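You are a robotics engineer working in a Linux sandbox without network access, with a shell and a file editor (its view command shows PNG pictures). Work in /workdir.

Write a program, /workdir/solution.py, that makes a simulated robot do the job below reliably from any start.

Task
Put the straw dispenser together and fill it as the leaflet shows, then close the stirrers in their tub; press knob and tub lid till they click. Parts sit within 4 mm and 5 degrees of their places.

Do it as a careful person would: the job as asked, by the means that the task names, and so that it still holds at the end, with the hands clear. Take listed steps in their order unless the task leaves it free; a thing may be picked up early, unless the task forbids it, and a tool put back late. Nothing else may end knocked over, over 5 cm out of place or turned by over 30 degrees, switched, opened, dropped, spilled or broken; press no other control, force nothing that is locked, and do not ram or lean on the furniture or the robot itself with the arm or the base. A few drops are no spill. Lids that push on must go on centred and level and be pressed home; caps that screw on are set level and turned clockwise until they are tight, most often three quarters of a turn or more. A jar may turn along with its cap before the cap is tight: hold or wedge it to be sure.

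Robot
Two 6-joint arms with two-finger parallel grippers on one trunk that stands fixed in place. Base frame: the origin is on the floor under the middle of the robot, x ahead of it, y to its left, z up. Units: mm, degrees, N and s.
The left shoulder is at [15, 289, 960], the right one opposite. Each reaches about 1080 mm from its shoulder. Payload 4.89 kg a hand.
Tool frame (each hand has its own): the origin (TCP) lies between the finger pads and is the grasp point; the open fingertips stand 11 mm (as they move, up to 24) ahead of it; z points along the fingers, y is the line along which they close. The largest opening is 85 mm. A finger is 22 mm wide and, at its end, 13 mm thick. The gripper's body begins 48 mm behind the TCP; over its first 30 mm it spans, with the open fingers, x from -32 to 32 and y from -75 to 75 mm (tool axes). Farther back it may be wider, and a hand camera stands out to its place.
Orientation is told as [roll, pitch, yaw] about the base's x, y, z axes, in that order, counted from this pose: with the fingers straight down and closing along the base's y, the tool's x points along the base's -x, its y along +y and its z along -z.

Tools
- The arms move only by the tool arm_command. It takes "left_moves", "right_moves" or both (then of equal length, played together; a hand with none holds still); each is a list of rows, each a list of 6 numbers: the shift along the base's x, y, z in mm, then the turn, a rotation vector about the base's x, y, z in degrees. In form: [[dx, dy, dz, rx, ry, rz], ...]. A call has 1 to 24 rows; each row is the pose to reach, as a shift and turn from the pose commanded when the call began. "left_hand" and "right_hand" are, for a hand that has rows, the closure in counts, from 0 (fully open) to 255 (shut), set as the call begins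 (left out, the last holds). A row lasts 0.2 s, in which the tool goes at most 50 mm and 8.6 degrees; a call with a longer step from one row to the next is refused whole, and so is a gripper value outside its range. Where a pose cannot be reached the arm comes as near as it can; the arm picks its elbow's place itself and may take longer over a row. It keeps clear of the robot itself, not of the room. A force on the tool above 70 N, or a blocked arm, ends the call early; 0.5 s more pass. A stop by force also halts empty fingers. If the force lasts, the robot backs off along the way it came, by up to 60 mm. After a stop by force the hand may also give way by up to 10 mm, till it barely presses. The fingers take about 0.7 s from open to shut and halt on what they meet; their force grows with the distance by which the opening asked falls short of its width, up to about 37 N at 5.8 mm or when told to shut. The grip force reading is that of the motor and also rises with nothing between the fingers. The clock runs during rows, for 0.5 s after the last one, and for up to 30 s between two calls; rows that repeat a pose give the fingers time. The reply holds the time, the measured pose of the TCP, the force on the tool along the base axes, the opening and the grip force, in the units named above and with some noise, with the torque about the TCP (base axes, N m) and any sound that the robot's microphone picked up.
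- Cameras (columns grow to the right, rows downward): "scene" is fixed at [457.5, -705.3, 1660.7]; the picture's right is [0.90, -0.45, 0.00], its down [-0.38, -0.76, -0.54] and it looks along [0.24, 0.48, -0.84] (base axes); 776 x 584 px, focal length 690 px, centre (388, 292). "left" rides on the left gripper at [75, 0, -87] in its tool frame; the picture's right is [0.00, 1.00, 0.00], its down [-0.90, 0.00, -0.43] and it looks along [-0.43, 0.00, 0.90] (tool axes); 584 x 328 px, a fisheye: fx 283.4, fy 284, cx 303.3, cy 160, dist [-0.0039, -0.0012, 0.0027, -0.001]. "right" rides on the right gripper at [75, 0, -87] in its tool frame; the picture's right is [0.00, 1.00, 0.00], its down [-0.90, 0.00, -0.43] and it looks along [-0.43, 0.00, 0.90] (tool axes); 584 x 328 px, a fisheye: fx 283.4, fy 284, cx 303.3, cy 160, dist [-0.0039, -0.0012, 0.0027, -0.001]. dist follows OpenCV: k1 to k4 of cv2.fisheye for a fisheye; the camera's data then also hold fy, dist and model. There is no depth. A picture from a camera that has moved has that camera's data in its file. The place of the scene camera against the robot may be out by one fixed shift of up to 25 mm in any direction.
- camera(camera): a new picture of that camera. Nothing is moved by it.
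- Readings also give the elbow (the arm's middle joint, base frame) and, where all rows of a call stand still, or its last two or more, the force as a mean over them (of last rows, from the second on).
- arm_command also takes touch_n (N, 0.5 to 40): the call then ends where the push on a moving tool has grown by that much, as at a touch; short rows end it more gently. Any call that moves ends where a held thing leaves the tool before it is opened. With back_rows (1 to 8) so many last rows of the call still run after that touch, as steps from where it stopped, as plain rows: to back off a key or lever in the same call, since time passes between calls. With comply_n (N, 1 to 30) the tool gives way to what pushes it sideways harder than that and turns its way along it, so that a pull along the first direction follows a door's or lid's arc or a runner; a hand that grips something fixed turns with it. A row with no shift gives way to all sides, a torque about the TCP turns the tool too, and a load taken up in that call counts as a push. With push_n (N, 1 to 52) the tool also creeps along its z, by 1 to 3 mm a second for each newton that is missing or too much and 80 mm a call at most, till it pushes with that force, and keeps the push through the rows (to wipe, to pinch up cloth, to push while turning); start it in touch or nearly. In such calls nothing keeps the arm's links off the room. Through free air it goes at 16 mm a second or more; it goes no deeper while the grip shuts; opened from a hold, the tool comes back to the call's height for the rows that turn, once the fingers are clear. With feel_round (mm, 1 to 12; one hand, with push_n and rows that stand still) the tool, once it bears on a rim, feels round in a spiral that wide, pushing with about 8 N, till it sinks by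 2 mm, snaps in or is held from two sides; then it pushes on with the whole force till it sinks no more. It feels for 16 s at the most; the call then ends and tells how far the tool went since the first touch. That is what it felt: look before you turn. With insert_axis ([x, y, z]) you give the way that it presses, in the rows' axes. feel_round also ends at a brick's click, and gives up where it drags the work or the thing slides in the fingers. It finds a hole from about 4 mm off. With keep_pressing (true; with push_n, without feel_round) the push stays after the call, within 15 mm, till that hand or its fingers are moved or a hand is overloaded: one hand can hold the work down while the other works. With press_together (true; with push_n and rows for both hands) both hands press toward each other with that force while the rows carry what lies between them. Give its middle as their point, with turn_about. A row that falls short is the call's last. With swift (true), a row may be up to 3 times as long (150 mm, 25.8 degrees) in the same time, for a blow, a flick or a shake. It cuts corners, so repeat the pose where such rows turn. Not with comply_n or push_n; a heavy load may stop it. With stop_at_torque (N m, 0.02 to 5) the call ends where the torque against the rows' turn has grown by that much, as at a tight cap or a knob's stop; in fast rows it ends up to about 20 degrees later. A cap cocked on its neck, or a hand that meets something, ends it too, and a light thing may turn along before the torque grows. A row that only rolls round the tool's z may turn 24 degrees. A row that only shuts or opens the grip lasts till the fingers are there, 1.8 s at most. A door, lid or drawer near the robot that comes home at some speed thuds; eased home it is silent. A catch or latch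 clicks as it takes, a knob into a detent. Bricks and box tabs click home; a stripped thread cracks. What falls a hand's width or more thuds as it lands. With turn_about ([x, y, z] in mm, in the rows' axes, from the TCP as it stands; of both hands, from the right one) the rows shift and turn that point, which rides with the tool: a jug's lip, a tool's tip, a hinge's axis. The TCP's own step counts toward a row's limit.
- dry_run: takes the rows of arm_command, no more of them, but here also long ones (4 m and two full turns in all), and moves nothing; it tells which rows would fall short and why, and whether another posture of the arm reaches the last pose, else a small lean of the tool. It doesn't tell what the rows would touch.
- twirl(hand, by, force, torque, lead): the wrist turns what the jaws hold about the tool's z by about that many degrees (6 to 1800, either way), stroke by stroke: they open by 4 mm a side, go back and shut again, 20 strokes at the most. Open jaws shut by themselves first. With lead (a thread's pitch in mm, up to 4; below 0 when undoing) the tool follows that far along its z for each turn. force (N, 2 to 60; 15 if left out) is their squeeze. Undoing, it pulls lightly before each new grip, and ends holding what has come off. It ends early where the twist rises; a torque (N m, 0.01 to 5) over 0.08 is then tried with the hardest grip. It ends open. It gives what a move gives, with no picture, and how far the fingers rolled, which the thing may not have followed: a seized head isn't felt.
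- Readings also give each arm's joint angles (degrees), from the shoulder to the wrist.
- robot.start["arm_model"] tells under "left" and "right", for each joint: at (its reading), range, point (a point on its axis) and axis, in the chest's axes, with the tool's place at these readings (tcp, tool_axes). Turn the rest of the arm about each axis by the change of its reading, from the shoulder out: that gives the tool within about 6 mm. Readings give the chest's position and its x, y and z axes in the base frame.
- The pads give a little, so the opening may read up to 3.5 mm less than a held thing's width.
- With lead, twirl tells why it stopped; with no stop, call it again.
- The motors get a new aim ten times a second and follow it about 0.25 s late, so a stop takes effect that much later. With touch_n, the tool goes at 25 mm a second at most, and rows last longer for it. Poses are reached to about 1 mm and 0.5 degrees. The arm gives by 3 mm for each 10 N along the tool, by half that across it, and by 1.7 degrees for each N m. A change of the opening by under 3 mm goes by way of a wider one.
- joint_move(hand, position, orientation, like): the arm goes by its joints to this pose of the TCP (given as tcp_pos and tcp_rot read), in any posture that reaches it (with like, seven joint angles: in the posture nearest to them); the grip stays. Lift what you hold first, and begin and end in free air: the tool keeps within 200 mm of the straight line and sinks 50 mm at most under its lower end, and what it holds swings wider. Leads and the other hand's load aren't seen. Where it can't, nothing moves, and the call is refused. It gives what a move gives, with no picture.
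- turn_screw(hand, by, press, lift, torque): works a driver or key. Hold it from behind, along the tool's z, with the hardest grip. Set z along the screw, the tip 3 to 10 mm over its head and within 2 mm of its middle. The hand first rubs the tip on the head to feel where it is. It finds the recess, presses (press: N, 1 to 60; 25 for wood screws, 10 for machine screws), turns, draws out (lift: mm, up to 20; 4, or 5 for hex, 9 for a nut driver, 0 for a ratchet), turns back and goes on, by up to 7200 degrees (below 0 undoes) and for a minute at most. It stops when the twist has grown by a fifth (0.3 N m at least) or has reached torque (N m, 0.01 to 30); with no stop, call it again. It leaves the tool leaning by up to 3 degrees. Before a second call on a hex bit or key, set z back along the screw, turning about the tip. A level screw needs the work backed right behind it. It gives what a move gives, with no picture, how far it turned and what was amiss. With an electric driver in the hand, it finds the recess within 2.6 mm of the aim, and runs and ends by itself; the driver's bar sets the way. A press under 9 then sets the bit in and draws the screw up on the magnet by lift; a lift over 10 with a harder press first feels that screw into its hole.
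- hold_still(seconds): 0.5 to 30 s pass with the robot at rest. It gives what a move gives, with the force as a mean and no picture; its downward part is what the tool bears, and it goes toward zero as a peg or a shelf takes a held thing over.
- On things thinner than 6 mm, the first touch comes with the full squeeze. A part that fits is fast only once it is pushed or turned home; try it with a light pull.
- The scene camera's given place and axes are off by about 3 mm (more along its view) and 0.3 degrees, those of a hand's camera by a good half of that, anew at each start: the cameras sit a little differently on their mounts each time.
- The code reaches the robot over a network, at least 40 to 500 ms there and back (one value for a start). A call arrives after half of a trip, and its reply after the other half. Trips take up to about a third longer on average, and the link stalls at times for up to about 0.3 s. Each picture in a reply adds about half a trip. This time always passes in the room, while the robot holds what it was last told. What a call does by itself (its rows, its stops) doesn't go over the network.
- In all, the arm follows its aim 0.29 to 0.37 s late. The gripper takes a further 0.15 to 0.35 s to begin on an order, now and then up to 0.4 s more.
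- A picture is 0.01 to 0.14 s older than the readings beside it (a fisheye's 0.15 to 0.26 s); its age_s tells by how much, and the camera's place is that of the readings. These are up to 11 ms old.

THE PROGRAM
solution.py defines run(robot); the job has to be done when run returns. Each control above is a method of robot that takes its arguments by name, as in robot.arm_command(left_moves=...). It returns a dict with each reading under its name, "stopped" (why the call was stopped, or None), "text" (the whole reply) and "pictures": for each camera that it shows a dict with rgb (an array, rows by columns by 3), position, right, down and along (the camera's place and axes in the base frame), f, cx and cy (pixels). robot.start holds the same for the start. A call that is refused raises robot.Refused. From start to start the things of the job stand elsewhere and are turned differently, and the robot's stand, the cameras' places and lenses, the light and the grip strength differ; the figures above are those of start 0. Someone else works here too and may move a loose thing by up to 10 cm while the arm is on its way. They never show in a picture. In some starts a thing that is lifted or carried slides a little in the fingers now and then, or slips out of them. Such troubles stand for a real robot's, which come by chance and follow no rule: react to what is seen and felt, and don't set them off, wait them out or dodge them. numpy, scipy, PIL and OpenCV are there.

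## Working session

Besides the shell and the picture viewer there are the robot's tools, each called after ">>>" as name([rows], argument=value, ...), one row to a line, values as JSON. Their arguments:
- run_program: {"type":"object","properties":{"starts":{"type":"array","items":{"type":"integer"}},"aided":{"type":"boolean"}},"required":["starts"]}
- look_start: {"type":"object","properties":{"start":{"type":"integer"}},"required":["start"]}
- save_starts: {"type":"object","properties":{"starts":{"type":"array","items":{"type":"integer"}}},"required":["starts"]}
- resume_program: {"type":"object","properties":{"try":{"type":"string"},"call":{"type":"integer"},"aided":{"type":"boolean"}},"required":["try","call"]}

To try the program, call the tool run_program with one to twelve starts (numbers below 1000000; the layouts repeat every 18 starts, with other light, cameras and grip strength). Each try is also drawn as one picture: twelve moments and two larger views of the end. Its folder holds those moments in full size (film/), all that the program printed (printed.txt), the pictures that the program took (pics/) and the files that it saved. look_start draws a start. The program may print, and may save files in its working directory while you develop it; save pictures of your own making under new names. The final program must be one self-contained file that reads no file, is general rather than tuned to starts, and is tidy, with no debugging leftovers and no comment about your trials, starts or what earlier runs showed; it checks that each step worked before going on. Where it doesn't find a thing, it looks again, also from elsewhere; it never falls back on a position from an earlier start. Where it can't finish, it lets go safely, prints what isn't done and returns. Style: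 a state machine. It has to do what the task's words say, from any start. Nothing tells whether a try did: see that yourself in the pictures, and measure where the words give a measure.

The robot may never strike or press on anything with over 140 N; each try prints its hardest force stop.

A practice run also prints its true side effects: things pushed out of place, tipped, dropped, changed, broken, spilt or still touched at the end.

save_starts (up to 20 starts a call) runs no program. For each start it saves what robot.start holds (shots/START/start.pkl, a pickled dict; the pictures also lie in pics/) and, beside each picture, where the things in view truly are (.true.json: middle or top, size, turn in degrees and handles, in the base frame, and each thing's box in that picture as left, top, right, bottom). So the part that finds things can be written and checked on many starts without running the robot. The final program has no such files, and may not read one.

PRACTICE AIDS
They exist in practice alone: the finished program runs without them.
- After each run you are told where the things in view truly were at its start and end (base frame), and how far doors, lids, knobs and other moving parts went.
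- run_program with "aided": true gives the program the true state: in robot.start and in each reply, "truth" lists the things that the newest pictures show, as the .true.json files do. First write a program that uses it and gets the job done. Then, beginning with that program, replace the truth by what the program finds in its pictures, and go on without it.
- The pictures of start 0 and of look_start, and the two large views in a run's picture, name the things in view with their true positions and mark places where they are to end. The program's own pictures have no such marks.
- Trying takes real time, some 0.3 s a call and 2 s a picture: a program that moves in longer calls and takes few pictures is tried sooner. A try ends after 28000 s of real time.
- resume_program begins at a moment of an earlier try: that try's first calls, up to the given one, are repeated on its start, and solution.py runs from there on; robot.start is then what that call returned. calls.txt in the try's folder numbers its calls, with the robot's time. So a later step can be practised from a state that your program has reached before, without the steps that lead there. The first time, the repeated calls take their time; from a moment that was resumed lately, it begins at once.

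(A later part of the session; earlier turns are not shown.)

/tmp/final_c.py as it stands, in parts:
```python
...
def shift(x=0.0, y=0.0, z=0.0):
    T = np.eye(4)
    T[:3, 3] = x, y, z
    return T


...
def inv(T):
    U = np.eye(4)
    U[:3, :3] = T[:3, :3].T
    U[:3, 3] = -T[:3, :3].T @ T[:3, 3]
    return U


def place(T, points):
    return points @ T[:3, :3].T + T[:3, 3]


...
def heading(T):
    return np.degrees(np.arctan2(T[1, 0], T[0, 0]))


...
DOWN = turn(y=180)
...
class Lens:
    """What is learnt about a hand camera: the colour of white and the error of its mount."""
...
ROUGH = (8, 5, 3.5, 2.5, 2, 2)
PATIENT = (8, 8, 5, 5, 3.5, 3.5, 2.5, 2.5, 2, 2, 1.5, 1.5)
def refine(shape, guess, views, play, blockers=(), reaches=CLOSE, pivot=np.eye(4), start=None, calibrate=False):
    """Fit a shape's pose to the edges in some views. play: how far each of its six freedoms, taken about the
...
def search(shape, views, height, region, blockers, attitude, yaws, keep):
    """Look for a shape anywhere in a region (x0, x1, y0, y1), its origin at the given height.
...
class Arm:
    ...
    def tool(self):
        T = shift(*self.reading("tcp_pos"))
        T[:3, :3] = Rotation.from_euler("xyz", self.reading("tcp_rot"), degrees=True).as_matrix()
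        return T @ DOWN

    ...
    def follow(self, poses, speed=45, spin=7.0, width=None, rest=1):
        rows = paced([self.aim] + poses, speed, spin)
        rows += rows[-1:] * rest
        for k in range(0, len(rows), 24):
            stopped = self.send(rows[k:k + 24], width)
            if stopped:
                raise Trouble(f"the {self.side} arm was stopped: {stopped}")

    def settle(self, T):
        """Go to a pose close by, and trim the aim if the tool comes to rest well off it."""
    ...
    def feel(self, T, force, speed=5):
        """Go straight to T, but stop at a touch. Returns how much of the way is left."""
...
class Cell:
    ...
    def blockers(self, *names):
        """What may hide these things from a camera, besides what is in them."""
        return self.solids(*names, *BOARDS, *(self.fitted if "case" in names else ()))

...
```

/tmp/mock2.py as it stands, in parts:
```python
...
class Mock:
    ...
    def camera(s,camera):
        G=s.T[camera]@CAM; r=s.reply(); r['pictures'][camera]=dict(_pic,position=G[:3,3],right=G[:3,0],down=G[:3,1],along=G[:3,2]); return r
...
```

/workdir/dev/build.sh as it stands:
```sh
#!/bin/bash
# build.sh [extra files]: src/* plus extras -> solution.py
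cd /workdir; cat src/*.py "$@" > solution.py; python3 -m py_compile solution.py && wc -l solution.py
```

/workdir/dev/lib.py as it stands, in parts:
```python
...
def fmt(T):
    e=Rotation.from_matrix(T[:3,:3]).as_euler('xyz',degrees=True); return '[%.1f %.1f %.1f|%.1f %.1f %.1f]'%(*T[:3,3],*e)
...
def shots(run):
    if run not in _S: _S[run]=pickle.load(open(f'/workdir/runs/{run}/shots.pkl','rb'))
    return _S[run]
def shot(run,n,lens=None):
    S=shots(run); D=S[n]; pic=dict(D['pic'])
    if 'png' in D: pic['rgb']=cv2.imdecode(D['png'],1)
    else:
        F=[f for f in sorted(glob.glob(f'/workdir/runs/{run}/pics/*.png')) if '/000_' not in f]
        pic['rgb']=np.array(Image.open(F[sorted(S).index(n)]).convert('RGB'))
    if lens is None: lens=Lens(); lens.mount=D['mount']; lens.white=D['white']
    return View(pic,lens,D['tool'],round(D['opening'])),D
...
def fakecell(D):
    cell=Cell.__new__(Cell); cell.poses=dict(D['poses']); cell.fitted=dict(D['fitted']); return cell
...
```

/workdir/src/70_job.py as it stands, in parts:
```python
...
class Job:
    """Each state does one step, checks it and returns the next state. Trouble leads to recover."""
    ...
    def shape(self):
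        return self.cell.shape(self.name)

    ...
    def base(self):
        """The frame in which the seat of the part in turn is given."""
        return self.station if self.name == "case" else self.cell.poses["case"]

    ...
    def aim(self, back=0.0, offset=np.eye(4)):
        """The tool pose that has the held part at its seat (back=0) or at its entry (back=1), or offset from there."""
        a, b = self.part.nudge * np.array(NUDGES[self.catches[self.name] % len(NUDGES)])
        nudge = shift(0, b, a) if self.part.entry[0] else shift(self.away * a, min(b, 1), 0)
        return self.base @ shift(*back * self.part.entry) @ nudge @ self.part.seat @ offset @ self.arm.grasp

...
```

```bash
cd /workdir && ls runs/046_start3012/ && sed -n 108,116p runs/046_start3012/calls.txt && cat > dev/knobmap.py <<'EOF'


def _map(self):
    arm=self.arm
    def probe(dy,dz,force):
        start=self.aim(offset=shift(16,dy,dz)); arm.follow([start],5,rest=2)
        left=arm.feel(self.aim(offset=shift(5,dy,dz)),force,1)
        H=inv(self.base)@arm.held
        print(f"dy {dy} dz {dz} F{force} left {left:.1f} at",H[:3,3].round(1),(self.base[:3,:3].T@arm.force).round(1),self.cell.clicked)
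        arm.follow([start],4)
        if self.cell.clicked: raise SystemExit
        return left
    def truth():
        r=self.cell.robot.camera(camera=arm.side)
        for t in r.get('truth') or []:
            if any(w in t['name'] for w in('knob','grooved','dispenser case')): print('   ',t['name'],place(inv(self.base),np.array(t['centre'])).round(1),t['yaw'],t['tilt'])
        print('    est',(inv(self.base)@arm.held)[:3,3].round(1))
    truth()
    try:
        for dz in (-1.5,-0.5,0.5,1.5,2.5,-2.5,-3.5,-4.5,-5.5): probe(-1,dz,3)
        truth()
        for dy in (0,1,2,-2,-3,-4): probe(dy,-1.5,3)
        truth()
        for dy,dz in ((0.5,0),(-2.5,0),(0.5,-3),(-2.5,-3)): probe(dy,dz,3)
        truth()
    except SystemExit: pass
    return None
_map.__name__="align"
Job.align=_map
EOF
echo /workdir/runs/046_start3012/state_112.pkl > dev/resume.txt; dev/build.sh dev/trace.py dev/knobmap.py
```

```text
calls.txt
film
film.png
pics
printed.txt
shots.pkl
solution.py
state_112.pkl
state_119.pkl
state_120.pkl
state_125.pkl
state_126.pkl
state_131.pkl
state_132.pkl
state_22.pkl
state_29.pkl
state_36.pkl
state_46.pkl
state_53.pkl
state_54.pkl
state_70.pkl
state_83.pkl
state_99.pkl
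trace.txt
108 264.2 s arm_command
109 265.5 s arm_command
110 268.6 s arm_command
111 270.3 s arm_command
112 272.4 s arm_command
113 276.4 s arm_command
114 276.5 s camera
115 281.4 s arm_command
116 281.4 s camera
2034 solution.py
```

>>> resume_program(try="046_start3012", call=112, aided=true)

```text
start 3012: the program ran to its end; ended at 375 s after 62 calls; force stops 0; side effects: station knob is still touched; picture: runs/047_start3012/film.png
truly, at the start (base frame, mm): dispenser case middle [769.0, -20.0, 802.0], turned -92.0 degrees; jumbo straw middle [774.0, -353.0, 767.0], turned -179.0 degrees; jumbo straw middle [743.0, -354.0, 767.0], turned -179.0 degrees; jumbo straw middle [712.0, -354.0, 767.0], turned -179.0 degrees; jumbo straw middle [681.0, -355.0, 767.0], turned -179.0 degrees; straw trough middle [940.0, -403.0, 755.0], turned 62.0 degrees; grooved roller middle [817.0, -352.0, 766.0], turned 1.0 degrees; dispenser window middle [795.0, 306.0, 790.0], turned -89.0 degrees; dispenser cover middle [964.0, 306.0, 770.0], turned 171.0 degrees; slim stirrer tub middle [653.0, 429.0, 807.0], turned 38.0 degrees; stirrer bundle middle [685.0, 304.0, 805.0], turned -89.0 degrees; roller knob middle [635.0, -356.0, 765.0], turned 1.0 degrees; slim tub lid middle [631.0, 185.0, 752.0], turned -20.0 degrees; tub parts board middle [780.0, 306.0, 755.0], turned -89.0 degrees; straw parts board middle [766.0, -353.0, 753.0], turned -89.0 degrees
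truly, at the end (base frame, mm): dispenser case middle [769.0, -20.0, 802.0], turned -92.0 degrees; jumbo straw middle [772.0, -353.0, 767.0], turned -179.0 degrees; jumbo straw middle [741.0, -354.0, 767.0], turned -179.0 degrees; jumbo straw middle [710.0, -354.0, 767.0], turned -179.0 degrees; jumbo straw middle [679.0, -355.0, 767.0], turned -179.0 degrees; straw trough middle [738.0, -62.0, 756.0], turned 88.0 degrees; grooved roller middle [769.0, -69.0, 784.0], turned -2.0 degrees; dispenser window middle [795.0, 306.0, 790.0], turned -89.0 degrees; dispenser cover middle [964.0, 306.0, 770.0], turned 171.0 degrees; slim stirrer tub middle [653.0, 429.0, 807.0], turned 38.0 degrees; stirrer bundle middle [685.0, 304.0, 805.0], turned -89.0 degrees; roller knob middle [763.0, -212.0, 785.0], turned -2.0 degrees; slim tub lid middle [631.0, 185.0, 752.0], turned -20.0 degrees; straw parts board middle [763.0, -353.0, 753.0], turned -89.0 degrees; dispenser leaflet middle [1070.0, -41.0, 873.0], turned -90.0 degrees
    dispenser case [-42.2  -3.   62. ] -92.0 0
    grooved roller [ 7.7 -1.  44. ] -2.0 90
    roller knob [157.8  -0.   49. ] -2.0 90
    est [155.3   0.4  48.4]
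dy -1 dz -1.5 F3 left 0.2 at [137.3  -0.5  45.1] [ 0.1 -0.2 -0.6] False
dy -1 dz -0.5 F3 left 7.2 at [144.3  -0.6  46.6] [ 0.9 -0.7 -0.8] False
dy -1 dz 0.5 F3 left 7.5 at [144.6  -0.4  47.6] [ 1.2  0.1 -0.2] False
dy -1 dz 1.5 F3 left 7.2 at [144.3  -0.2  48.2] [ 0.6 -0.1 -0.6] False
dy -1 dz 2.5 F3 left 7.2 at [144.3  -0.   49.4] [ 1.5  0.8 -0.5] False
dy -1 dz -2.5 F3 left -0.3 at [136.8  -0.6  43.9] [0.1 0.3 0. ] False
dy -1 dz -3.5 F3 left 0.0 at [137.1  -0.4  43.3] [ 0.5 -0.1  0.1] False
dy -1 dz -4.5 F3 left 5.2 at [142.2  -0.2  43.2] [0.1 0.6 0.2] False
dy -1 dz -5.5 F3 left 7.3 at [144.4   0.1  41.1] [ 0.9 -0.2 -0.4] False
    dispenser case [-42.2  -3.   62. ] -92.0 0
    grooved roller [ 6.7 -1.  44. ] -2.0 90
    roller knob [149.8   0.7  43. ] -2.0 90
    est [148.    0.5  41.9]
dy 0 dz -1.5 F3 left -0.7 at [136.3   0.5  44.6] [ 0.6 -0.  -0.4] False
dy 1 dz -1.5 F3 left 5.4 at [142.4   1.3  44.6] [-0.1 -0.4 -0.4] False
dy 2 dz -1.5 F3 left 7.2 at [144.2   3.6  45.7] [-0.1  0.2 -0.1] False
dy -2 dz -1.5 F3 left -0.4 at [136.7  -0.5  45.2] [ 0.1  0.2 -0.5] False
dy -3 dz -1.5 F3 left 5.8 at [142.8  -1.6  45. ] [ 0.8  0.4 -0.6] False
dy -4 dz -1.5 F3 left 7.3 at [144.4  -2.9  46. ] [ 0.8 -0.2  0.2] False
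    dispenser case [-42.2  -3.   62. ] -92.0 0
    grooved roller [ 6.7 -1.  44. ] -2.0 90
    roller knob [149.9  -2.3  47. ] -2.0 90
    est [148.1  -2.4  45.8]
dy 0.5 dz 0 F3 left 7.2 at [144.3   2.   47.1] [0.4 0.5 0.2] False
dy -2.5 dz 0 F3 left 7.5 at [144.5  -1.8  46.9] [ 1.2  0.1 -0.2] False
dy 0.5 dz -3 F3 left -0.3 at [136.7   0.8  44. ] [ 0.3 -0.9  0.1] False
dy -2.5 dz -3 F3 left 5.1 at [142.1  -1.   43.8] [-0.6  0.8  0.5] False
    dispenser case [-42.2  -3.   62. ] -92.0 0
    grooved roller [ 6.7 -1.  44. ] -2.0 90
    roller knob [149.9  -1.3  45. ] -2.0 90
    est [147.7  -1.4  43.8]
```

```bash
cd /workdir && cat > dev/q.py <<'EOF'
import glob,re
for f in sorted(glob.glob('runs/0[34]*/trace.txt')):
    L=open(f).read().split('\n')
    k=[i for i,l in enumerate(L) if l.startswith('== align knob')]
    if not k: continue
    plan=[l for l in L[:k[0]] if l.startswith('    plan')][-1]
    pk=[l for l in L[:k[0]] if 'refine@pick knob x3' in l]
    T=[re.search(r'T-inhand (\[.*?\])',l) for l in L[k[0]:k[0]+2]]; T=[t.group(1) for t in T if t]
    slid=next((l for l in L[k[0]:] if 'slid' in l or 'TROUBLE' in l),'')
    i=[i for i,l in enumerate(L) if l.startswith('== insert knob')]
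    ins=L[i[0]+1] if i else ''
    m=re.search(r'(\[.*?\|).*F(\[.*?\])',ins)
    print(f[5:-10],len(k),re.search(r'\|(.*)\]',plan).group(1),'pick',pk and pk[-1].split('share')[1][:5],*T,slid.split('watched')[0].strip(),'obs',re.search(r'obs \[(.*?)\|',slid).group(1) if 'obs' in slid else '','end',m and m.group(1))
EOF
python3 dev/q.py | tail -90 | cut -c1-170
```

```text
037_start100 1 0.0 12.0 0.0 pick  0.90 slid [0.3 -0.1 0.6|-0.0 -0.2 0.3] obs -43.7 -200.9 182.7 end [131.2 0.4 45.5|
037_start101 1 0.0 12.0 0.0 pick  0.91 slid [-0.5 0.4 0.6|-0.0 -0.0 -0.2] obs 35.2 253.1 186.8 end [130.9 0.3 45.0|
037_start102 1 0.0 12.0 0.0 pick  0.94 slid [-1.9 0.3 1.2|-0.0 2.1 0.2] obs -13.4 -224.2 186.3 end [130.8 -0.5 46.6|
037_start103 1 0.0 12.0 0.0 pick  0.90 slid [-0.0 0.3 0.5|-0.0 0.1 0.1] obs -62.8 -171.1 185.2 end [130.7 0.6 45.9|
037_start104 1 0.0 12.0 0.0 pick  0.92 slid [3.8 0.3 11.9|0.1 -19.8 -0.8] obs 48.0 -259.0 182.3 end [131.0 -0.4 45.6|
037_start105 1 0.0 12.0 0.0 pick  0.91 slid [0.4 -0.9 -0.3|0.1 -0.6 0.0] obs -6.6 -224.7 180.3 end [130.8 -0.3 46.2|
037_start106 1 0.0 12.0 0.0 pick  0.91 slid [0.2 0.8 0.4|-0.1 -0.4 0.3] obs -39.9 -198.1 184.8 end [130.3 0.3 45.5|
037_start107 1 0.0 12.0 0.0 pick  0.90 slid [0.2 0.3 -0.4|-0.0 -0.2 -0.3] obs -24.4 -212.2 180.6 end [129.0 1.0 46.0|
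037_start108 1 12.3 11.7 2.5 pick  0.87 slid [0.4 -1.0 0.2|0.1 -0.6 -0.2] obs -120.6 43.1 182.6 end [131.1 0.3 46.8|
037_start109 1 0.0 12.0 0.0 pick  0.89 slid [0.9 -0.0 -0.2|-0.0 -1.1 0.6] obs -20.0 -222.0 183.5 end [130.8 0.2 45.4|
037_start110 1 0.0 12.0 0.0 pick  0.78 slid [0.9 -0.1 -0.7|-0.0 0.7 0.4] obs -6.6 -231.2 182.3 end [130.4 1.0 45.9|
037_start111 1 0.0 12.0 0.0 pick  0.93 slid [0.5 -0.1 0.6|-0.0 0.1 0.2] obs -21.4 -219.6 182.9 end [131.2 0.0 46.9|
038_start112 1 0.0 -12.0 180.0 pick  0.90 slid [0.8 0.6 -0.4|0.0 -0.2 1.0] obs 141.7 -138.9 130.8 end [131.5 -0.6 44.4|
038_start113 1 0.0 -12.0 180.0 pick  0.85 slid [0.5 -0.5 -1.0|0.1 0.1 0.6] obs 84.0 -118.8 129.8 end [131.3 -0.3 45.9|
038_start114 1 0.0 12.0 0.0 pick  0.95 slid [0.3 0.1 0.0|-0.0 -0.2 0.3] obs -32.7 -207.3 184.7 end [131.1 -0.0 46.0|
038_start115 1 12.3 11.7 2.5 pick  0.89 slid [0.5 -0.2 -0.6|0.0 -0.2 0.0] obs 22.9 248.1 186.2 end [130.2 -0.2 46.0|
038_start116 1 22.4 11.1 4.6 pick  0.90 slid [1.0 -0.8 2.0|0.1 -0.9 -0.5] obs 84.4 120.3 128.1 end [131.5 -1.8 46.9|
038_start117 1 0.0 12.0 0.0 pick  0.90 slid [-0.9 0.5 0.7|-0.1 -0.5 0.2] obs -45.0 -191.7 180.5 end [132.1 -0.1 45.6|
038_start119 1 0.0 12.0 0.0 pick  0.94 slid [-0.3 0.3 1.0|-0.0 0.8 0.3] obs -14.9 -112.1 154.9 end [131.2 0.1 46.2|
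038_start121 1 0.0 12.0 0.0 pick  0.88 slid [-0.1 0.4 0.2|-0.1 -0.1 0.4] obs -62.2 -177.9 182.1 end [131.2 0.7 47.4|
038_start124 1 0.0 12.0 0.0 pick  0.90 slid [1.2 -0.3 -1.2|0.0 -0.9 0.4] obs -39.4 -196.6 183.5 end [131.3 0.3 46.3|
038_start126 3 12.3 11.7 2.5 pick  0.91 slid [-0.4 1.1 0.7|-0.1 -0.6 0.1] obs -124.4 44.4 186.0 end [142.0 0.4 45.6|
038_start133 1 12.3 11.7 2.5 pick  0.91 slid [1.4 0.1 -1.3|-0.0 -1.0 -0.1] obs 27.8 246.8 183.4 end [130.2 0.1 46.9|
038_start137 1 12.3 11.7 2.5 pick  0.90 slid [-1.3 0.1 0.8|-0.0 0.5 0.3] obs -17.7 -116.1 156.0 end [131.3 -0.4 44.7|
039_start144 1 12.3 11.7 2.5 pick  0.88 slid [0.1 -0.0 0.2|-0.0 -0.3 0.1] obs -118.5 43.7 183.1 end [130.7 -0.6 45.9|
039_start145 1 0.0 12.0 0.0 pick  0.90 slid [-0.4 0.7 0.5|-0.1 1.6 -0.1] obs -39.6 -203.3 180.5 end [130.9 0.8 45.5|
039_start146 1 0.0 12.0 0.0 pick  0.91 slid [-0.6 0.2 0.3|-0.0 0.1 0.3] obs -41.4 -201.3 181.0 end [130.6 -0.7 45.6|
039_start148 1 0.0 -12.0 180.0 pick  0.87 slid [-0.6 -0.8 -0.2|0.1 -0.0 0.8] obs 136.3 -140.9 131.5 end [131.1 0.7 46.1|
039_start149 1 0.0 -12.0 180.0 pick  0.87 slid [0.4 0.8 -0.1|-0.0 -0.0 0.7] obs 118.8 -134.1 128.9 end [131.2 -0.4 45.7|
039_start151 1 12.3 11.7 2.5 pick  0.89 slid [1.4 -0.2 -1.4|0.0 0.5 0.0] obs 22.0 252.8 182.5 end [130.4 -0.3 46.9|
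039_start152 1 0.0 12.0 0.0 pick  0.90 slid [0.2 -0.3 0.2|0.0 -0.6 0.2] obs -73.2 -163.7 185.8 end [130.9 0.6 45.9|
039_start155 1 0.0 12.0 0.0 pick  0.92 slid [0.1 0.0 0.5|-0.0 -0.0 0.1] obs -19.2 -112.2 157.2 end [130.5 -0.3 45.5|
039_start158 1 0.0 12.0 0.0 pick  0.92 slid [0.2 0.2 0.2|-0.0 -0.3 -0.3] obs 73.8 -115.1 129.6 end [130.6 -0.7 46.1|
039_start160 1 0.0 12.0 0.0 pick  0.88 slid [0.3 -0.3 0.3|0.0 -0.6 0.1] obs -40.7 -195.9 185.0 end [131.0 0.3 45.9|
039_start161 1 0.0 12.0 0.0 pick  0.91 slid [-0.8 -0.0 -0.4|-0.0 0.8 0.3] obs -27.0 -215.3 185.0 end [131.8 -0.1 46.1|
040_start162 1 12.3 11.7 2.5 pick  0.89 slid [-0.5 0.3 0.2|-0.0 -0.1 0.2] obs -120.6 47.0 184.4 end [131.1 -0.9 45.9|
040_start163 1 0.0 12.0 0.0 pick  0.90 slid [-0.5 0.1 1.0|-0.0 -0.0 0.2] obs -33.2 -206.2 182.6 end [131.4 0.5 45.7|
040_start165 1 0.0 12.0 0.0 pick  0.92 slid [-0.4 0.3 -0.6|-0.0 -0.2 0.4] obs -21.6 -213.2 181.5 end [131.8 -0.2 45.5|
040_start166 1 0.0 -12.0 180.0 pick  0.85 slid [-0.2 -0.5 -0.4|0.1 -0.1 0.7] obs 139.4 -138.4 131.8 end [130.9 0.0 44.8|
040_start168 1 0.0 12.0 0.0 pick  0.93 slid [-0.7 0.0 0.5|-0.0 -0.2 0.1] obs -34.3 -201.5 179.4 end [131.3 0.3 45.7|
040_start171 1 0.0 12.0 0.0 pick  0.90 slid [-0.2 -0.2 -0.1|0.0 -0.5 0.2] obs -43.7 -197.2 185.1 end [131.0 0.4 44.4|
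040_start172 1 0.0 12.0 0.0 pick  0.90 slid [-0.5 0.2 0.7|-0.0 0.2 0.1] obs -42.0 -200.3 180.6 end [131.2 0.1 46.2|
040_start174 1 0.0 12.0 0.0 pick  0.93 slid [-0.1 0.2 0.1|-0.0 -0.0 0.2] obs -11.9 -223.1 180.9 end [131.2 0.4 45.4|
040_start175 1 0.0 12.0 0.0 pick  0.91 slid [0.3 -0.2 0.1|0.0 -0.3 0.0] obs -62.0 -177.7 185.5 end [131.0 0.3 46.9|
040_start177 1 0.0 12.0 0.0 pick  0.92 slid [0.4 0.2 0.8|-0.0 -0.3 0.1] obs -8.2 -225.7 183.1 end [131.1 -0.1 45.9|
040_start178 1 0.0 -12.0 180.0 pick  0.90 slid [1.4 -0.4 0.7|0.1 0.1 0.7] obs 55.7 -177.3 156.6 end [131.1 0.1 46.0|
040_start179 1 0.0 12.0 0.0 pick  0.90 slid [-1.4 -0.2 1.0|0.0 3.2 0.1] obs -26.9 -214.9 180.3 end [131.3 0.2 46.5|
042_start1001 1 0.0 12.0 0.0 pick  0.92 [0.  0.1 0.3] slid [-0.3 -0.1 0.8|0.0 0.2 0.0] obs -17.6 -112.9 156.9 end [130.8 0.3 45.6|
042_start1006 1 0.0 12.0 0.0 pick  0.90 [ 0.  -0.3 -0.4] slid [0.6 0.5 0.7|-0.1 -0.2 0.4] obs -36.6 -194.9 181.6 end [130.3 0.6 45.8|
042_start1011 1 0.0 12.0 0.0 pick  0.92 [ 0.1  0.  -0.7] slid [-0.2 -0.5 0.0|0.0 -0.3 0.4] obs -25.6 -218.0 185.7 end [130.6 0.4 46.6|
043_start182 1 0.0 12.0 0.0 pick  0.89 [-0.5 -0.2  0.7] slid [-0.8 0.2 0.9|-0.0 0.5 0.4] obs -41.2 -197.4 182.7 end [131.2 0.8 46.2|
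043_start185 1 0.0 -12.0 180.0 pick  0.85 [0.7 0.1 0.3] slid [-0.4 0.3 -0.7|-0.0 -0.2 0.5] obs 119.8 -135.6 128.4 end [131.3 0.6 45.6|
043_start191 1 0.0 12.0 0.0 pick  0.94 [ 0.3 -0.2  1. ] slid [-0.2 0.6 0.4|-0.1 0.3 0.2] obs -15.4 -112.9 158.2 end [131.2 -0.1 45.5|
043_start196 1 0.0 12.0 0.0 pick  0.90 [ 0.8 -0.4  1.2] slid [0.4 0.2 -0.1|-0.0 -0.8 0.0] obs -42.3 -202.8 185.1 end [130.1 -0.0 45.9|
046_start3012 4 0.0 12.0 0.0 pick  0.70 [ 2.7 -0.5  0.4] slid [-1.3 1.7 1.2|-0.2 -0.3 0.1] obs -36.9 -203.3 183.4 end [144.0 0.2 46.5|
046_start3014 1 0.0 12.0 0.0 pick  0.89 [ 0.3  0.3 -0.4] slid [-0.6 -0.9 2.0|0.1 1.3 0.2] obs -71.3 -164.8 183.5 end [131.4 -0.3 46.3|
046_start3019 1 0.0 12.0 0.0 pick  0.89 [ 0.  -0.2 -0.3] slid [0.2 -0.3 0.7|0.0 -0.2 -0.1] obs -62.6 -179.9 183.4 end [131.6 0.6 45.8|
```

```bash
cd /workdir && python3 - <<'EOF'
s=open('dev/knobmap.py').read()
a=s.index("    def probe"); b=s.index("    def truth")
s=s[:a]+'''    def probe(dy,dz,force,speed=5):
        start=self.aim(offset=shift(24,dy,dz)); arm.settle(start); S=inv(self.base)@arm.held
        left=arm.feel(self.aim(offset=shift(4,dy,dz)),force,speed)
        H=inv(self.base)@arm.held
        print(f"dy {dy} dz {dz} F{force} left {left:.1f} from",S[1:3,3].round(1),"to",H[:3,3].round(1),(self.base[:3,:3].T@arm.force).round(1),self.cell.clicked)
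        arm.follow([start],4)
        if self.cell.clicked: raise SystemExit
        return left
'''+s[b:]
a=s.index("        for dz in (-1.5"); b=s.index("    except SystemExit")
s=s[:a]+'''        for dz in (-2,-1,-3,-0.5,-3.5,0,-4): probe(-0.3,dz,8)
        truth()
        for dy in (1,-1.5,1.7,-2.2): probe(dy,-2,8)
        truth()
        for dz in (0.5,-4.5,1): probe(-0.3,dz,8)
        truth()
'''+s[b:]
open('dev/knobmap.py','w').write(s)
EOF
dev/build.sh dev/trace.py dev/knobmap.py
```

```text
2034 solution.py
```

>>> resume_program(try="046_start3012", call=112, aided=true)

```text
start 3012: the program ran to its end; ended at 366 s after 60 calls; force stops 0; side effects: station knob is still touched; picture: runs/048_start3012/film.png
truly, at the start (base frame, mm): dispenser case middle [769.0, -20.0, 802.0], turned -92.0 degrees; jumbo straw middle [774.0, -353.0, 767.0], turned -179.0 degrees; jumbo straw middle [743.0, -354.0, 767.0], turned -179.0 degrees; jumbo straw middle [712.0, -354.0, 767.0], turned -179.0 degrees; jumbo straw middle [681.0, -355.0, 767.0], turned -179.0 degrees; straw trough middle [940.0, -403.0, 755.0], turned 62.0 degrees; grooved roller middle [817.0, -352.0, 766.0], turned 1.0 degrees; dispenser window middle [795.0, 306.0, 790.0], turned -89.0 degrees; dispenser cover middle [964.0, 306.0, 770.0], turned 171.0 degrees; slim stirrer tub middle [653.0, 429.0, 807.0], turned 38.0 degrees; stirrer bundle middle [685.0, 304.0, 805.0], turned -89.0 degrees; roller knob middle [635.0, -356.0, 765.0], turned 1.0 degrees; slim tub lid middle [631.0, 185.0, 752.0], turned -20.0 degrees; tub parts board middle [780.0, 306.0, 755.0], turned -89.0 degrees; straw parts board middle [766.0, -353.0, 753.0], turned -89.0 degrees
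truly, at the end (base frame, mm): dispenser case middle [770.0, -18.0, 802.0], turned -92.0 degrees; jumbo straw middle [772.0, -353.0, 767.0], turned -179.0 degrees; jumbo straw middle [741.0, -354.0, 767.0], turned -179.0 degrees; jumbo straw middle [710.0, -354.0, 767.0], turned -179.0 degrees; jumbo straw middle [679.0, -355.0, 767.0], turned -179.0 degrees; straw trough middle [738.0, -60.0, 756.0], turned 88.0 degrees; grooved roller middle [769.0, -66.0, 784.0], turned -2.0 degrees; dispenser window middle [795.0, 306.0, 790.0], turned -89.0 degrees; dispenser cover middle [964.0, 306.0, 770.0], turned 171.0 degrees; slim stirrer tub middle [653.0, 429.0, 807.0], turned 38.0 degrees; stirrer bundle middle [685.0, 304.0, 805.0], turned -89.0 degrees; roller knob middle [764.0, -221.0, 789.0], turned -5.0 degrees; slim tub lid middle [631.0, 185.0, 752.0], turned -20.0 degrees; straw parts board middle [763.0, -353.0, 753.0], turned -89.0 degrees; dispenser leaflet middle [1070.0, -41.0, 873.0], turned -90.0 degrees
    dispenser case [-42.2  -3.   62. ] -92.0 0
    grooved roller [ 7.7 -1.  44. ] -2.0 90
    roller knob [157.8   1.   49. ] -2.0 90
    est [155.2   0.6  48.2]
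dy -0.3 dz -2 F8 left -0.1 from [-0.1 43.8] to [135.9  -0.4  44.1] [0.3 0.  0. ] False
dy -0.3 dz -1 F8 left 0.1 from [ 0.2 44.8] to [136.1  -0.3  45.3] [-0.   0.1 -0.6] False
dy -0.3 dz -3 F8 left 5.6 from [-0.5 43.3] to [141.7   0.1  43.3] [-1.4 -0.3  0.4] False
dy -0.3 dz -0.5 F8 left 0.8 from [ 0.1 45.4] to [136.9   0.5  45.6] [-0.  -0.4 -0.6] False
dy -0.3 dz -3.5 F8 left 5.6 from [-0.2 42.1] to [141.6   0.1  43.3] [-0.5  0.6  1.5] False
dy -0.3 dz 0 F8 left 0.1 from [-0.2 46.1] to [136.1  -0.6  46.9] [ 0.1  0.1 -0.4] False
dy -0.3 dz -4 F8 left 5.5 from [-0.  42.3] to [141.6   0.4  43.2] [ 0.2 -0.4  0.6] False
    dispenser case [-42.2  -3.   62. ] -92.0 0
    grooved roller [ 7.7 -1.  44. ] -2.0 90
    roller knob [158.8   1.   44. ] -3.0 90
    est [156.4   0.6  43.3]
dy 1 dz -2 F8 left 0.3 from [ 1.2 45.2] to [136.2   1.3  43.7] [ 0.3 -1.1  0.2] False
dy -1.5 dz -2 F8 left -0.6 from [-1.2 43.7] to [135.2  -1.2  43.7] [0.2 0.3 0.2] False
dy 1.7 dz -2 F8 left 5.7 from [ 1.8 43.6] to [141.9   1.4  43.8] [-0.4 -0.6 -0.3] False
dy -2.2 dz -2 F8 left 0.7 from [-1.9 44.6] to [136.7  -1.3  43.7] [0.4 2.9 0.7] False
    dispenser case [-42.2  -3.   62. ] -92.0 0
    grooved roller [ 6.7 -1.  44. ] -2.0 90
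    roller knob [157.9  -2.   45. ] -2.0 90
    est [156.   -2.4  44.3]
dy -0.3 dz 0.5 F8 left 0.8 from [ 0.2 46.2] to [136.8   0.1  45.7] [-0.1  0.1 -0.6] False
dy -0.3 dz -4.5 F8 left 6.7 from [ 0.2 41.8] to [142.8  -0.1  42.8] [0.4 0.5 0.6] False
dy -0.3 dz 1 F8 left 7.3 from [-0.3 47. ] to [143.6  -0.1  46.9] [ 0.3 -0.7 -0.4] False
    dispenser case [-44.3  -2.   62. ] -92.0 0
    grooved roller [ 3.7 -1.1 44. ] -2.0 90
    roller knob [158.8   0.   49. ] -5.0 89
    est [156.9   0.3  47.5]
```

```bash
cd /workdir && cat > dev/q.py <<'EOF'
exec(open('/workdir/dev/lib.py').read())
def gauges(run):
    S=shots(run); ns=[n for n,d in S.items() if d['state']=='choose']; seen=set()
    for k in range(0,len(ns)-2,3):
        side=S[ns[k]]['side']
        if side in seen: continue
        seen.add(side); L=Lens(); L.white=S[ns[k]]['white']
        V=[shot(run,n,L)[0] for n in ns[k:k+3]]
        yield side,L,V,fakecell(S[ns[k]]),S[ns[k]]
if __name__=='__main__':
  for run in sys.argv[1:]:
    for side,L,V,cell,D in gauges(run):
        sh=cell.shape('case'); bl=cell.blockers('case'); c0=L.certainty.copy()
        print(run,side,'yaws',[round(heading(inv(cell.poses['case'])@v.tool@DOWN)) for v in V])
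        T=refine(sh,cell.poses['case'],V,sh.play,bl,ROUGH); print('  rough',round(T.share,2)); T=T.pose
        for m in [(0,0,0),(3,0,0),(-3,0,0),(0,3,0),(0,-3,0),(0,0,4),(0,0,-4)]:
            L.mount=np.r_[m,0,0,0.]; L.certainty=c0.copy()
            f=refine(sh,T,V,sh.play,bl,ROUGH)
            f=refine(sh,f.pose,V,sh.play,bl,PATIENT,calibrate=True)
            print('  ',m,L.mount,'share %.2f merit %.0f'%(f.share,f.merit),fmt(inv(T)@f.pose))
EOF
cp dev/q.py dev/gauges.py; OMP_NUM_THREADS=1 python3 dev/q.py 046_start3012 046_start3014 046_start3019; grep -h "refine@gauge" runs/0{37,38,39,40,42,43,46}*/trace.txt | awk '{print $(NF-2)}' | awk 'NR%2==0' | sort | uniq -c
```

```text
046_start3012 left yaws [90, -90, 0]
  rough 0.79
   (0, 0, 0) [-0.89  1.04 -0.73  0.07  0.01  0.14] share 0.76 merit 480 [0.2 -0.3 -0.0|-0.0 -0.0 -0.3]
   (3, 0, 0) [-0.77  1.05 -0.69  0.07 -0.02  0.16] share 0.76 merit 479 [0.2 -0.3 -0.0|-0.0 -0.0 -0.3]
   (-3, 0, 0) [-1.03  1.05 -0.77  0.07  0.04  0.13] share 0.76 merit 478 [0.2 -0.3 -0.0|-0.0 -0.0 -0.3]
   (0, 3, 0) [-0.88  1.19 -0.71  0.1  -0.    0.18] share 0.76 merit 485 [0.2 -0.3 0.0|0.0 -0.0 -0.3]
   (0, -3, 0) [-0.91  0.92 -0.76  0.05  0.02  0.11] share 0.76 merit 476 [0.2 -0.3 -0.0|0.0 -0.0 -0.2]
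   (0, 0, 4) [-0.87  1.04 -0.71  0.07  0.    0.14] share 0.76 merit 483 [0.2 -0.3 -0.0|0.0 0.0 -0.3]
   (0, 0, -4) [-0.92  1.06 -0.74  0.07  0.02  0.15] share 0.76 merit 479 [0.2 -0.3 0.0|0.0 -0.0 -0.3]
046_start3012 right yaws [90, 90, 180]
  rough 0.7
   (0, 0, 0) [ 1.03 -0.29 -2.98  0.08 -0.06  0.02] share 0.71 merit 427 [-1.3 -1.5 -0.0|0.0 0.0 -0.2]
   (3, 0, 0) [ 1.23 -0.42 -3.07  0.07 -0.08  0.01] share 0.71 merit 418 [-1.4 -1.6 -0.0|0.0 -0.0 -0.2]
   (-3, 0, 0) [-1.77  2.16 -1.93  0.02 -0.06  0.03] share 0.72 merit 438 [1.5 1.4 -0.0|0.0 0.0 -0.3]
   (0, 3, 0) [-1.72  2.3  -1.91  0.05 -0.07  0.03] share 0.72 merit 437 [1.5 1.4 -0.0|0.0 0.0 -0.3]
   (0, -3, 0) [ 1.13 -0.5  -3.05  0.04 -0.06  0.02] share 0.71 merit 422 [-1.4 -1.6 -0.0|0.0 0.0 -0.2]
   (0, 0, 4) [ 1.04 -0.31 -2.98  0.08 -0.06  0.02] share 0.71 merit 427 [-1.3 -1.5 -0.0|0.0 0.0 -0.2]
   (0, 0, -4) [-1.65  2.12 -1.99  0.02 -0.08  0.03] share 0.72 merit 429 [1.5 1.4 0.0|0.0 0.0 -0.3]
046_start3014 right yaws [90, 90, -180]
  rough 0.72
   (0, 0, 0) [ 2.56  1.12 -0.29 -0.02 -0.25 -0.06] share 0.80 merit 537 [-1.3 1.1 -0.0|0.0 0.0 0.1]
   (3, 0, 0) [ 2.64  1.1  -0.31 -0.02 -0.26 -0.06] share 0.80 merit 543 [-1.3 1.1 -0.0|0.0 0.0 0.1]
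   (-3, 0, 0) [ 1.18 -0.2  -0.84  0.01 -0.31 -0.09] share 0.66 merit 354 [0.4 -0.4 -0.0|0.0 0.0 0.1]
   (0, 3, 0) [ 2.54  1.23 -0.27 -0.   -0.25 -0.07] share 0.80 merit 540 [-1.3 1.1 0.0|0.0 0.0 0.1]
   (0, -3, 0) [ 2.58  0.99 -0.32 -0.05 -0.25 -0.06] share 0.80 merit 543 [-1.3 1.1 -0.0|-0.0 0.0 0.1]
   (0, 0, 4) [ 2.56  1.11 -0.29 -0.03 -0.25 -0.06] share 0.80 merit 538 [-1.3 1.1 -0.0|0.0 -0.0 0.1]
   (0, 0, -4) [ 2.57  1.09 -0.31 -0.03 -0.25 -0.06] share 0.80 merit 540 [-1.3 1.1 0.0|0.0 0.0 0.1]
046_start3014 left yaws [-90, -90, 0]
  rough 0.84
   (0, 0, 0) [-0.62  1.25  2.23  0.38 -0.01 -0.14] share 0.78 merit 506 [-0.8 -0.8 0.0|-0.0 0.0 0.2]
   (3, 0, 0) [-0.52  1.19  2.19  0.38 -0.02 -0.14] share 0.78 merit 506 [-0.8 -0.7 -0.0|-0.0 0.0 0.2]
   (-3, 0, 0) [-0.76  1.33  2.26  0.39  0.01 -0.14] share 0.79 merit 511 [-0.9 -0.9 0.0|-0.0 -0.0 0.2]
   (0, 3, 0) [-0.66  1.31  2.23  0.39 -0.01 -0.13] share 0.79 merit 527 [-0.9 -0.8 0.0|0.0 -0.0 0.2]
   (0, -3, 0) [-0.59  1.16  2.21  0.37 -0.   -0.14] share 0.79 merit 507 [-0.8 -0.8 0.0|0.0 -0.0 0.2]
   (0, 0, 4) [-0.62  1.26  2.24  0.38 -0.01 -0.14] share 0.79 merit 509 [-0.9 -0.8 -0.0|0.0 0.0 0.2]
   (0, 0, -4) [-0.62  1.23  2.21  0.38 -0.   -0.14] share 0.79 merit 509 [-0.8 -0.8 0.0|-0.0 0.0 0.2]
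046_start3019 left yaws [90, 90, -180]
  rough 0.72
   (0, 0, 0) [ 1.02  0.12  1.89  0.19  0.07 -0.01] share 0.80 merit 536 [-1.0 -0.0 0.0|0.0 0.0 0.2]
   (3, 0, 0) [ 1.09  0.1   1.87  0.19  0.06 -0.01] share 0.79 merit 529 [-1.0 -0.0 0.0|0.0 0.0 0.2]
   (-3, 0, 0) [ 0.95  0.15  1.91  0.2   0.08 -0.01] share 0.80 merit 534 [-1.0 0.0 0.0|0.0 0.0 0.2]
   (0, 3, 0) [ 0.98  0.24  1.92  0.22  0.07 -0.01] share 0.80 merit 530 [-1.0 0.0 0.0|0.0 0.0 0.2]
   (0, -3, 0) [ 1.06 -0.    1.86  0.17  0.06 -0.01] share 0.80 merit 533 [-1.0 -0.0 -0.0|0.0 -0.0 0.2]
   (0, 0, 4) [ 1.    0.14  1.9   0.2   0.07 -0.01] share 0.80 merit 530 [-1.0 -0.0 -0.0|0.0 0.0 0.2]
   (0, 0, -4) [ 1.02  0.1   1.88  0.19  0.07 -0.01] share 0.80 merit 532 [-1.0 -0.0 0.0|0.0 -0.0 0.2]
046_start3019 right yaws [90, 90, 180]
  rough 0.71
   (0, 0, 0) [ 0.94  0.58  1.39  0.07 -0.01  0.08] share 0.74 merit 461 [-0.8 0.4 0.0|0.0 0.0 0.1]
   (3, 0, 0) [ 1.01  0.53  1.36  0.07 -0.02  0.08] share 0.74 merit 457 [-0.8 0.4 0.0|0.0 -0.0 0.1]
   (-3, 0, 0) [0.84 0.59 1.42 0.07 0.01 0.08] share 0.74 merit 458 [-0.7 0.4 0.0|0.0 0.0 0.1]
   (0, 3, 0) [ 0.94  0.7   1.42  0.1  -0.01  0.08] share 0.75 merit 463 [-0.7 0.4 0.0|0.0 -0.0 0.1]
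   (0, -3, 0) [ 0.96  0.39  1.35  0.03 -0.01  0.08] share 0.74 merit 462 [-0.8 0.4 -0.0|0.0 -0.0 0.1]
   (0, 0, 4) [ 0.93  0.58  1.4   0.07 -0.01  0.08] share 0.74 merit 460 [-0.7 0.4 -0.0|0.0 -0.0 0.1]
   (0, 0, -4) [ 0.94  0.54  1.36  0.06 -0.01  0.08] share 0.75 merit 463 [-0.8 0.4 0.0|0.0 0.0 0.1]
      1 0.63
      1 0.64
      1 0.67
      1 0.68
      2 0.70
      4 0.71
      4 0.72
      3 0.73
      9 0.74
      9 0.75
     10 0.76
     18 0.77
     10 0.78
      9 0.79
     13 0.80
     16 0.81
      9 0.82
      6 0.83
      6 0.84
      9 0.85
      4 0.86
      3 0.87
      2 0.88
      1 0.89
```

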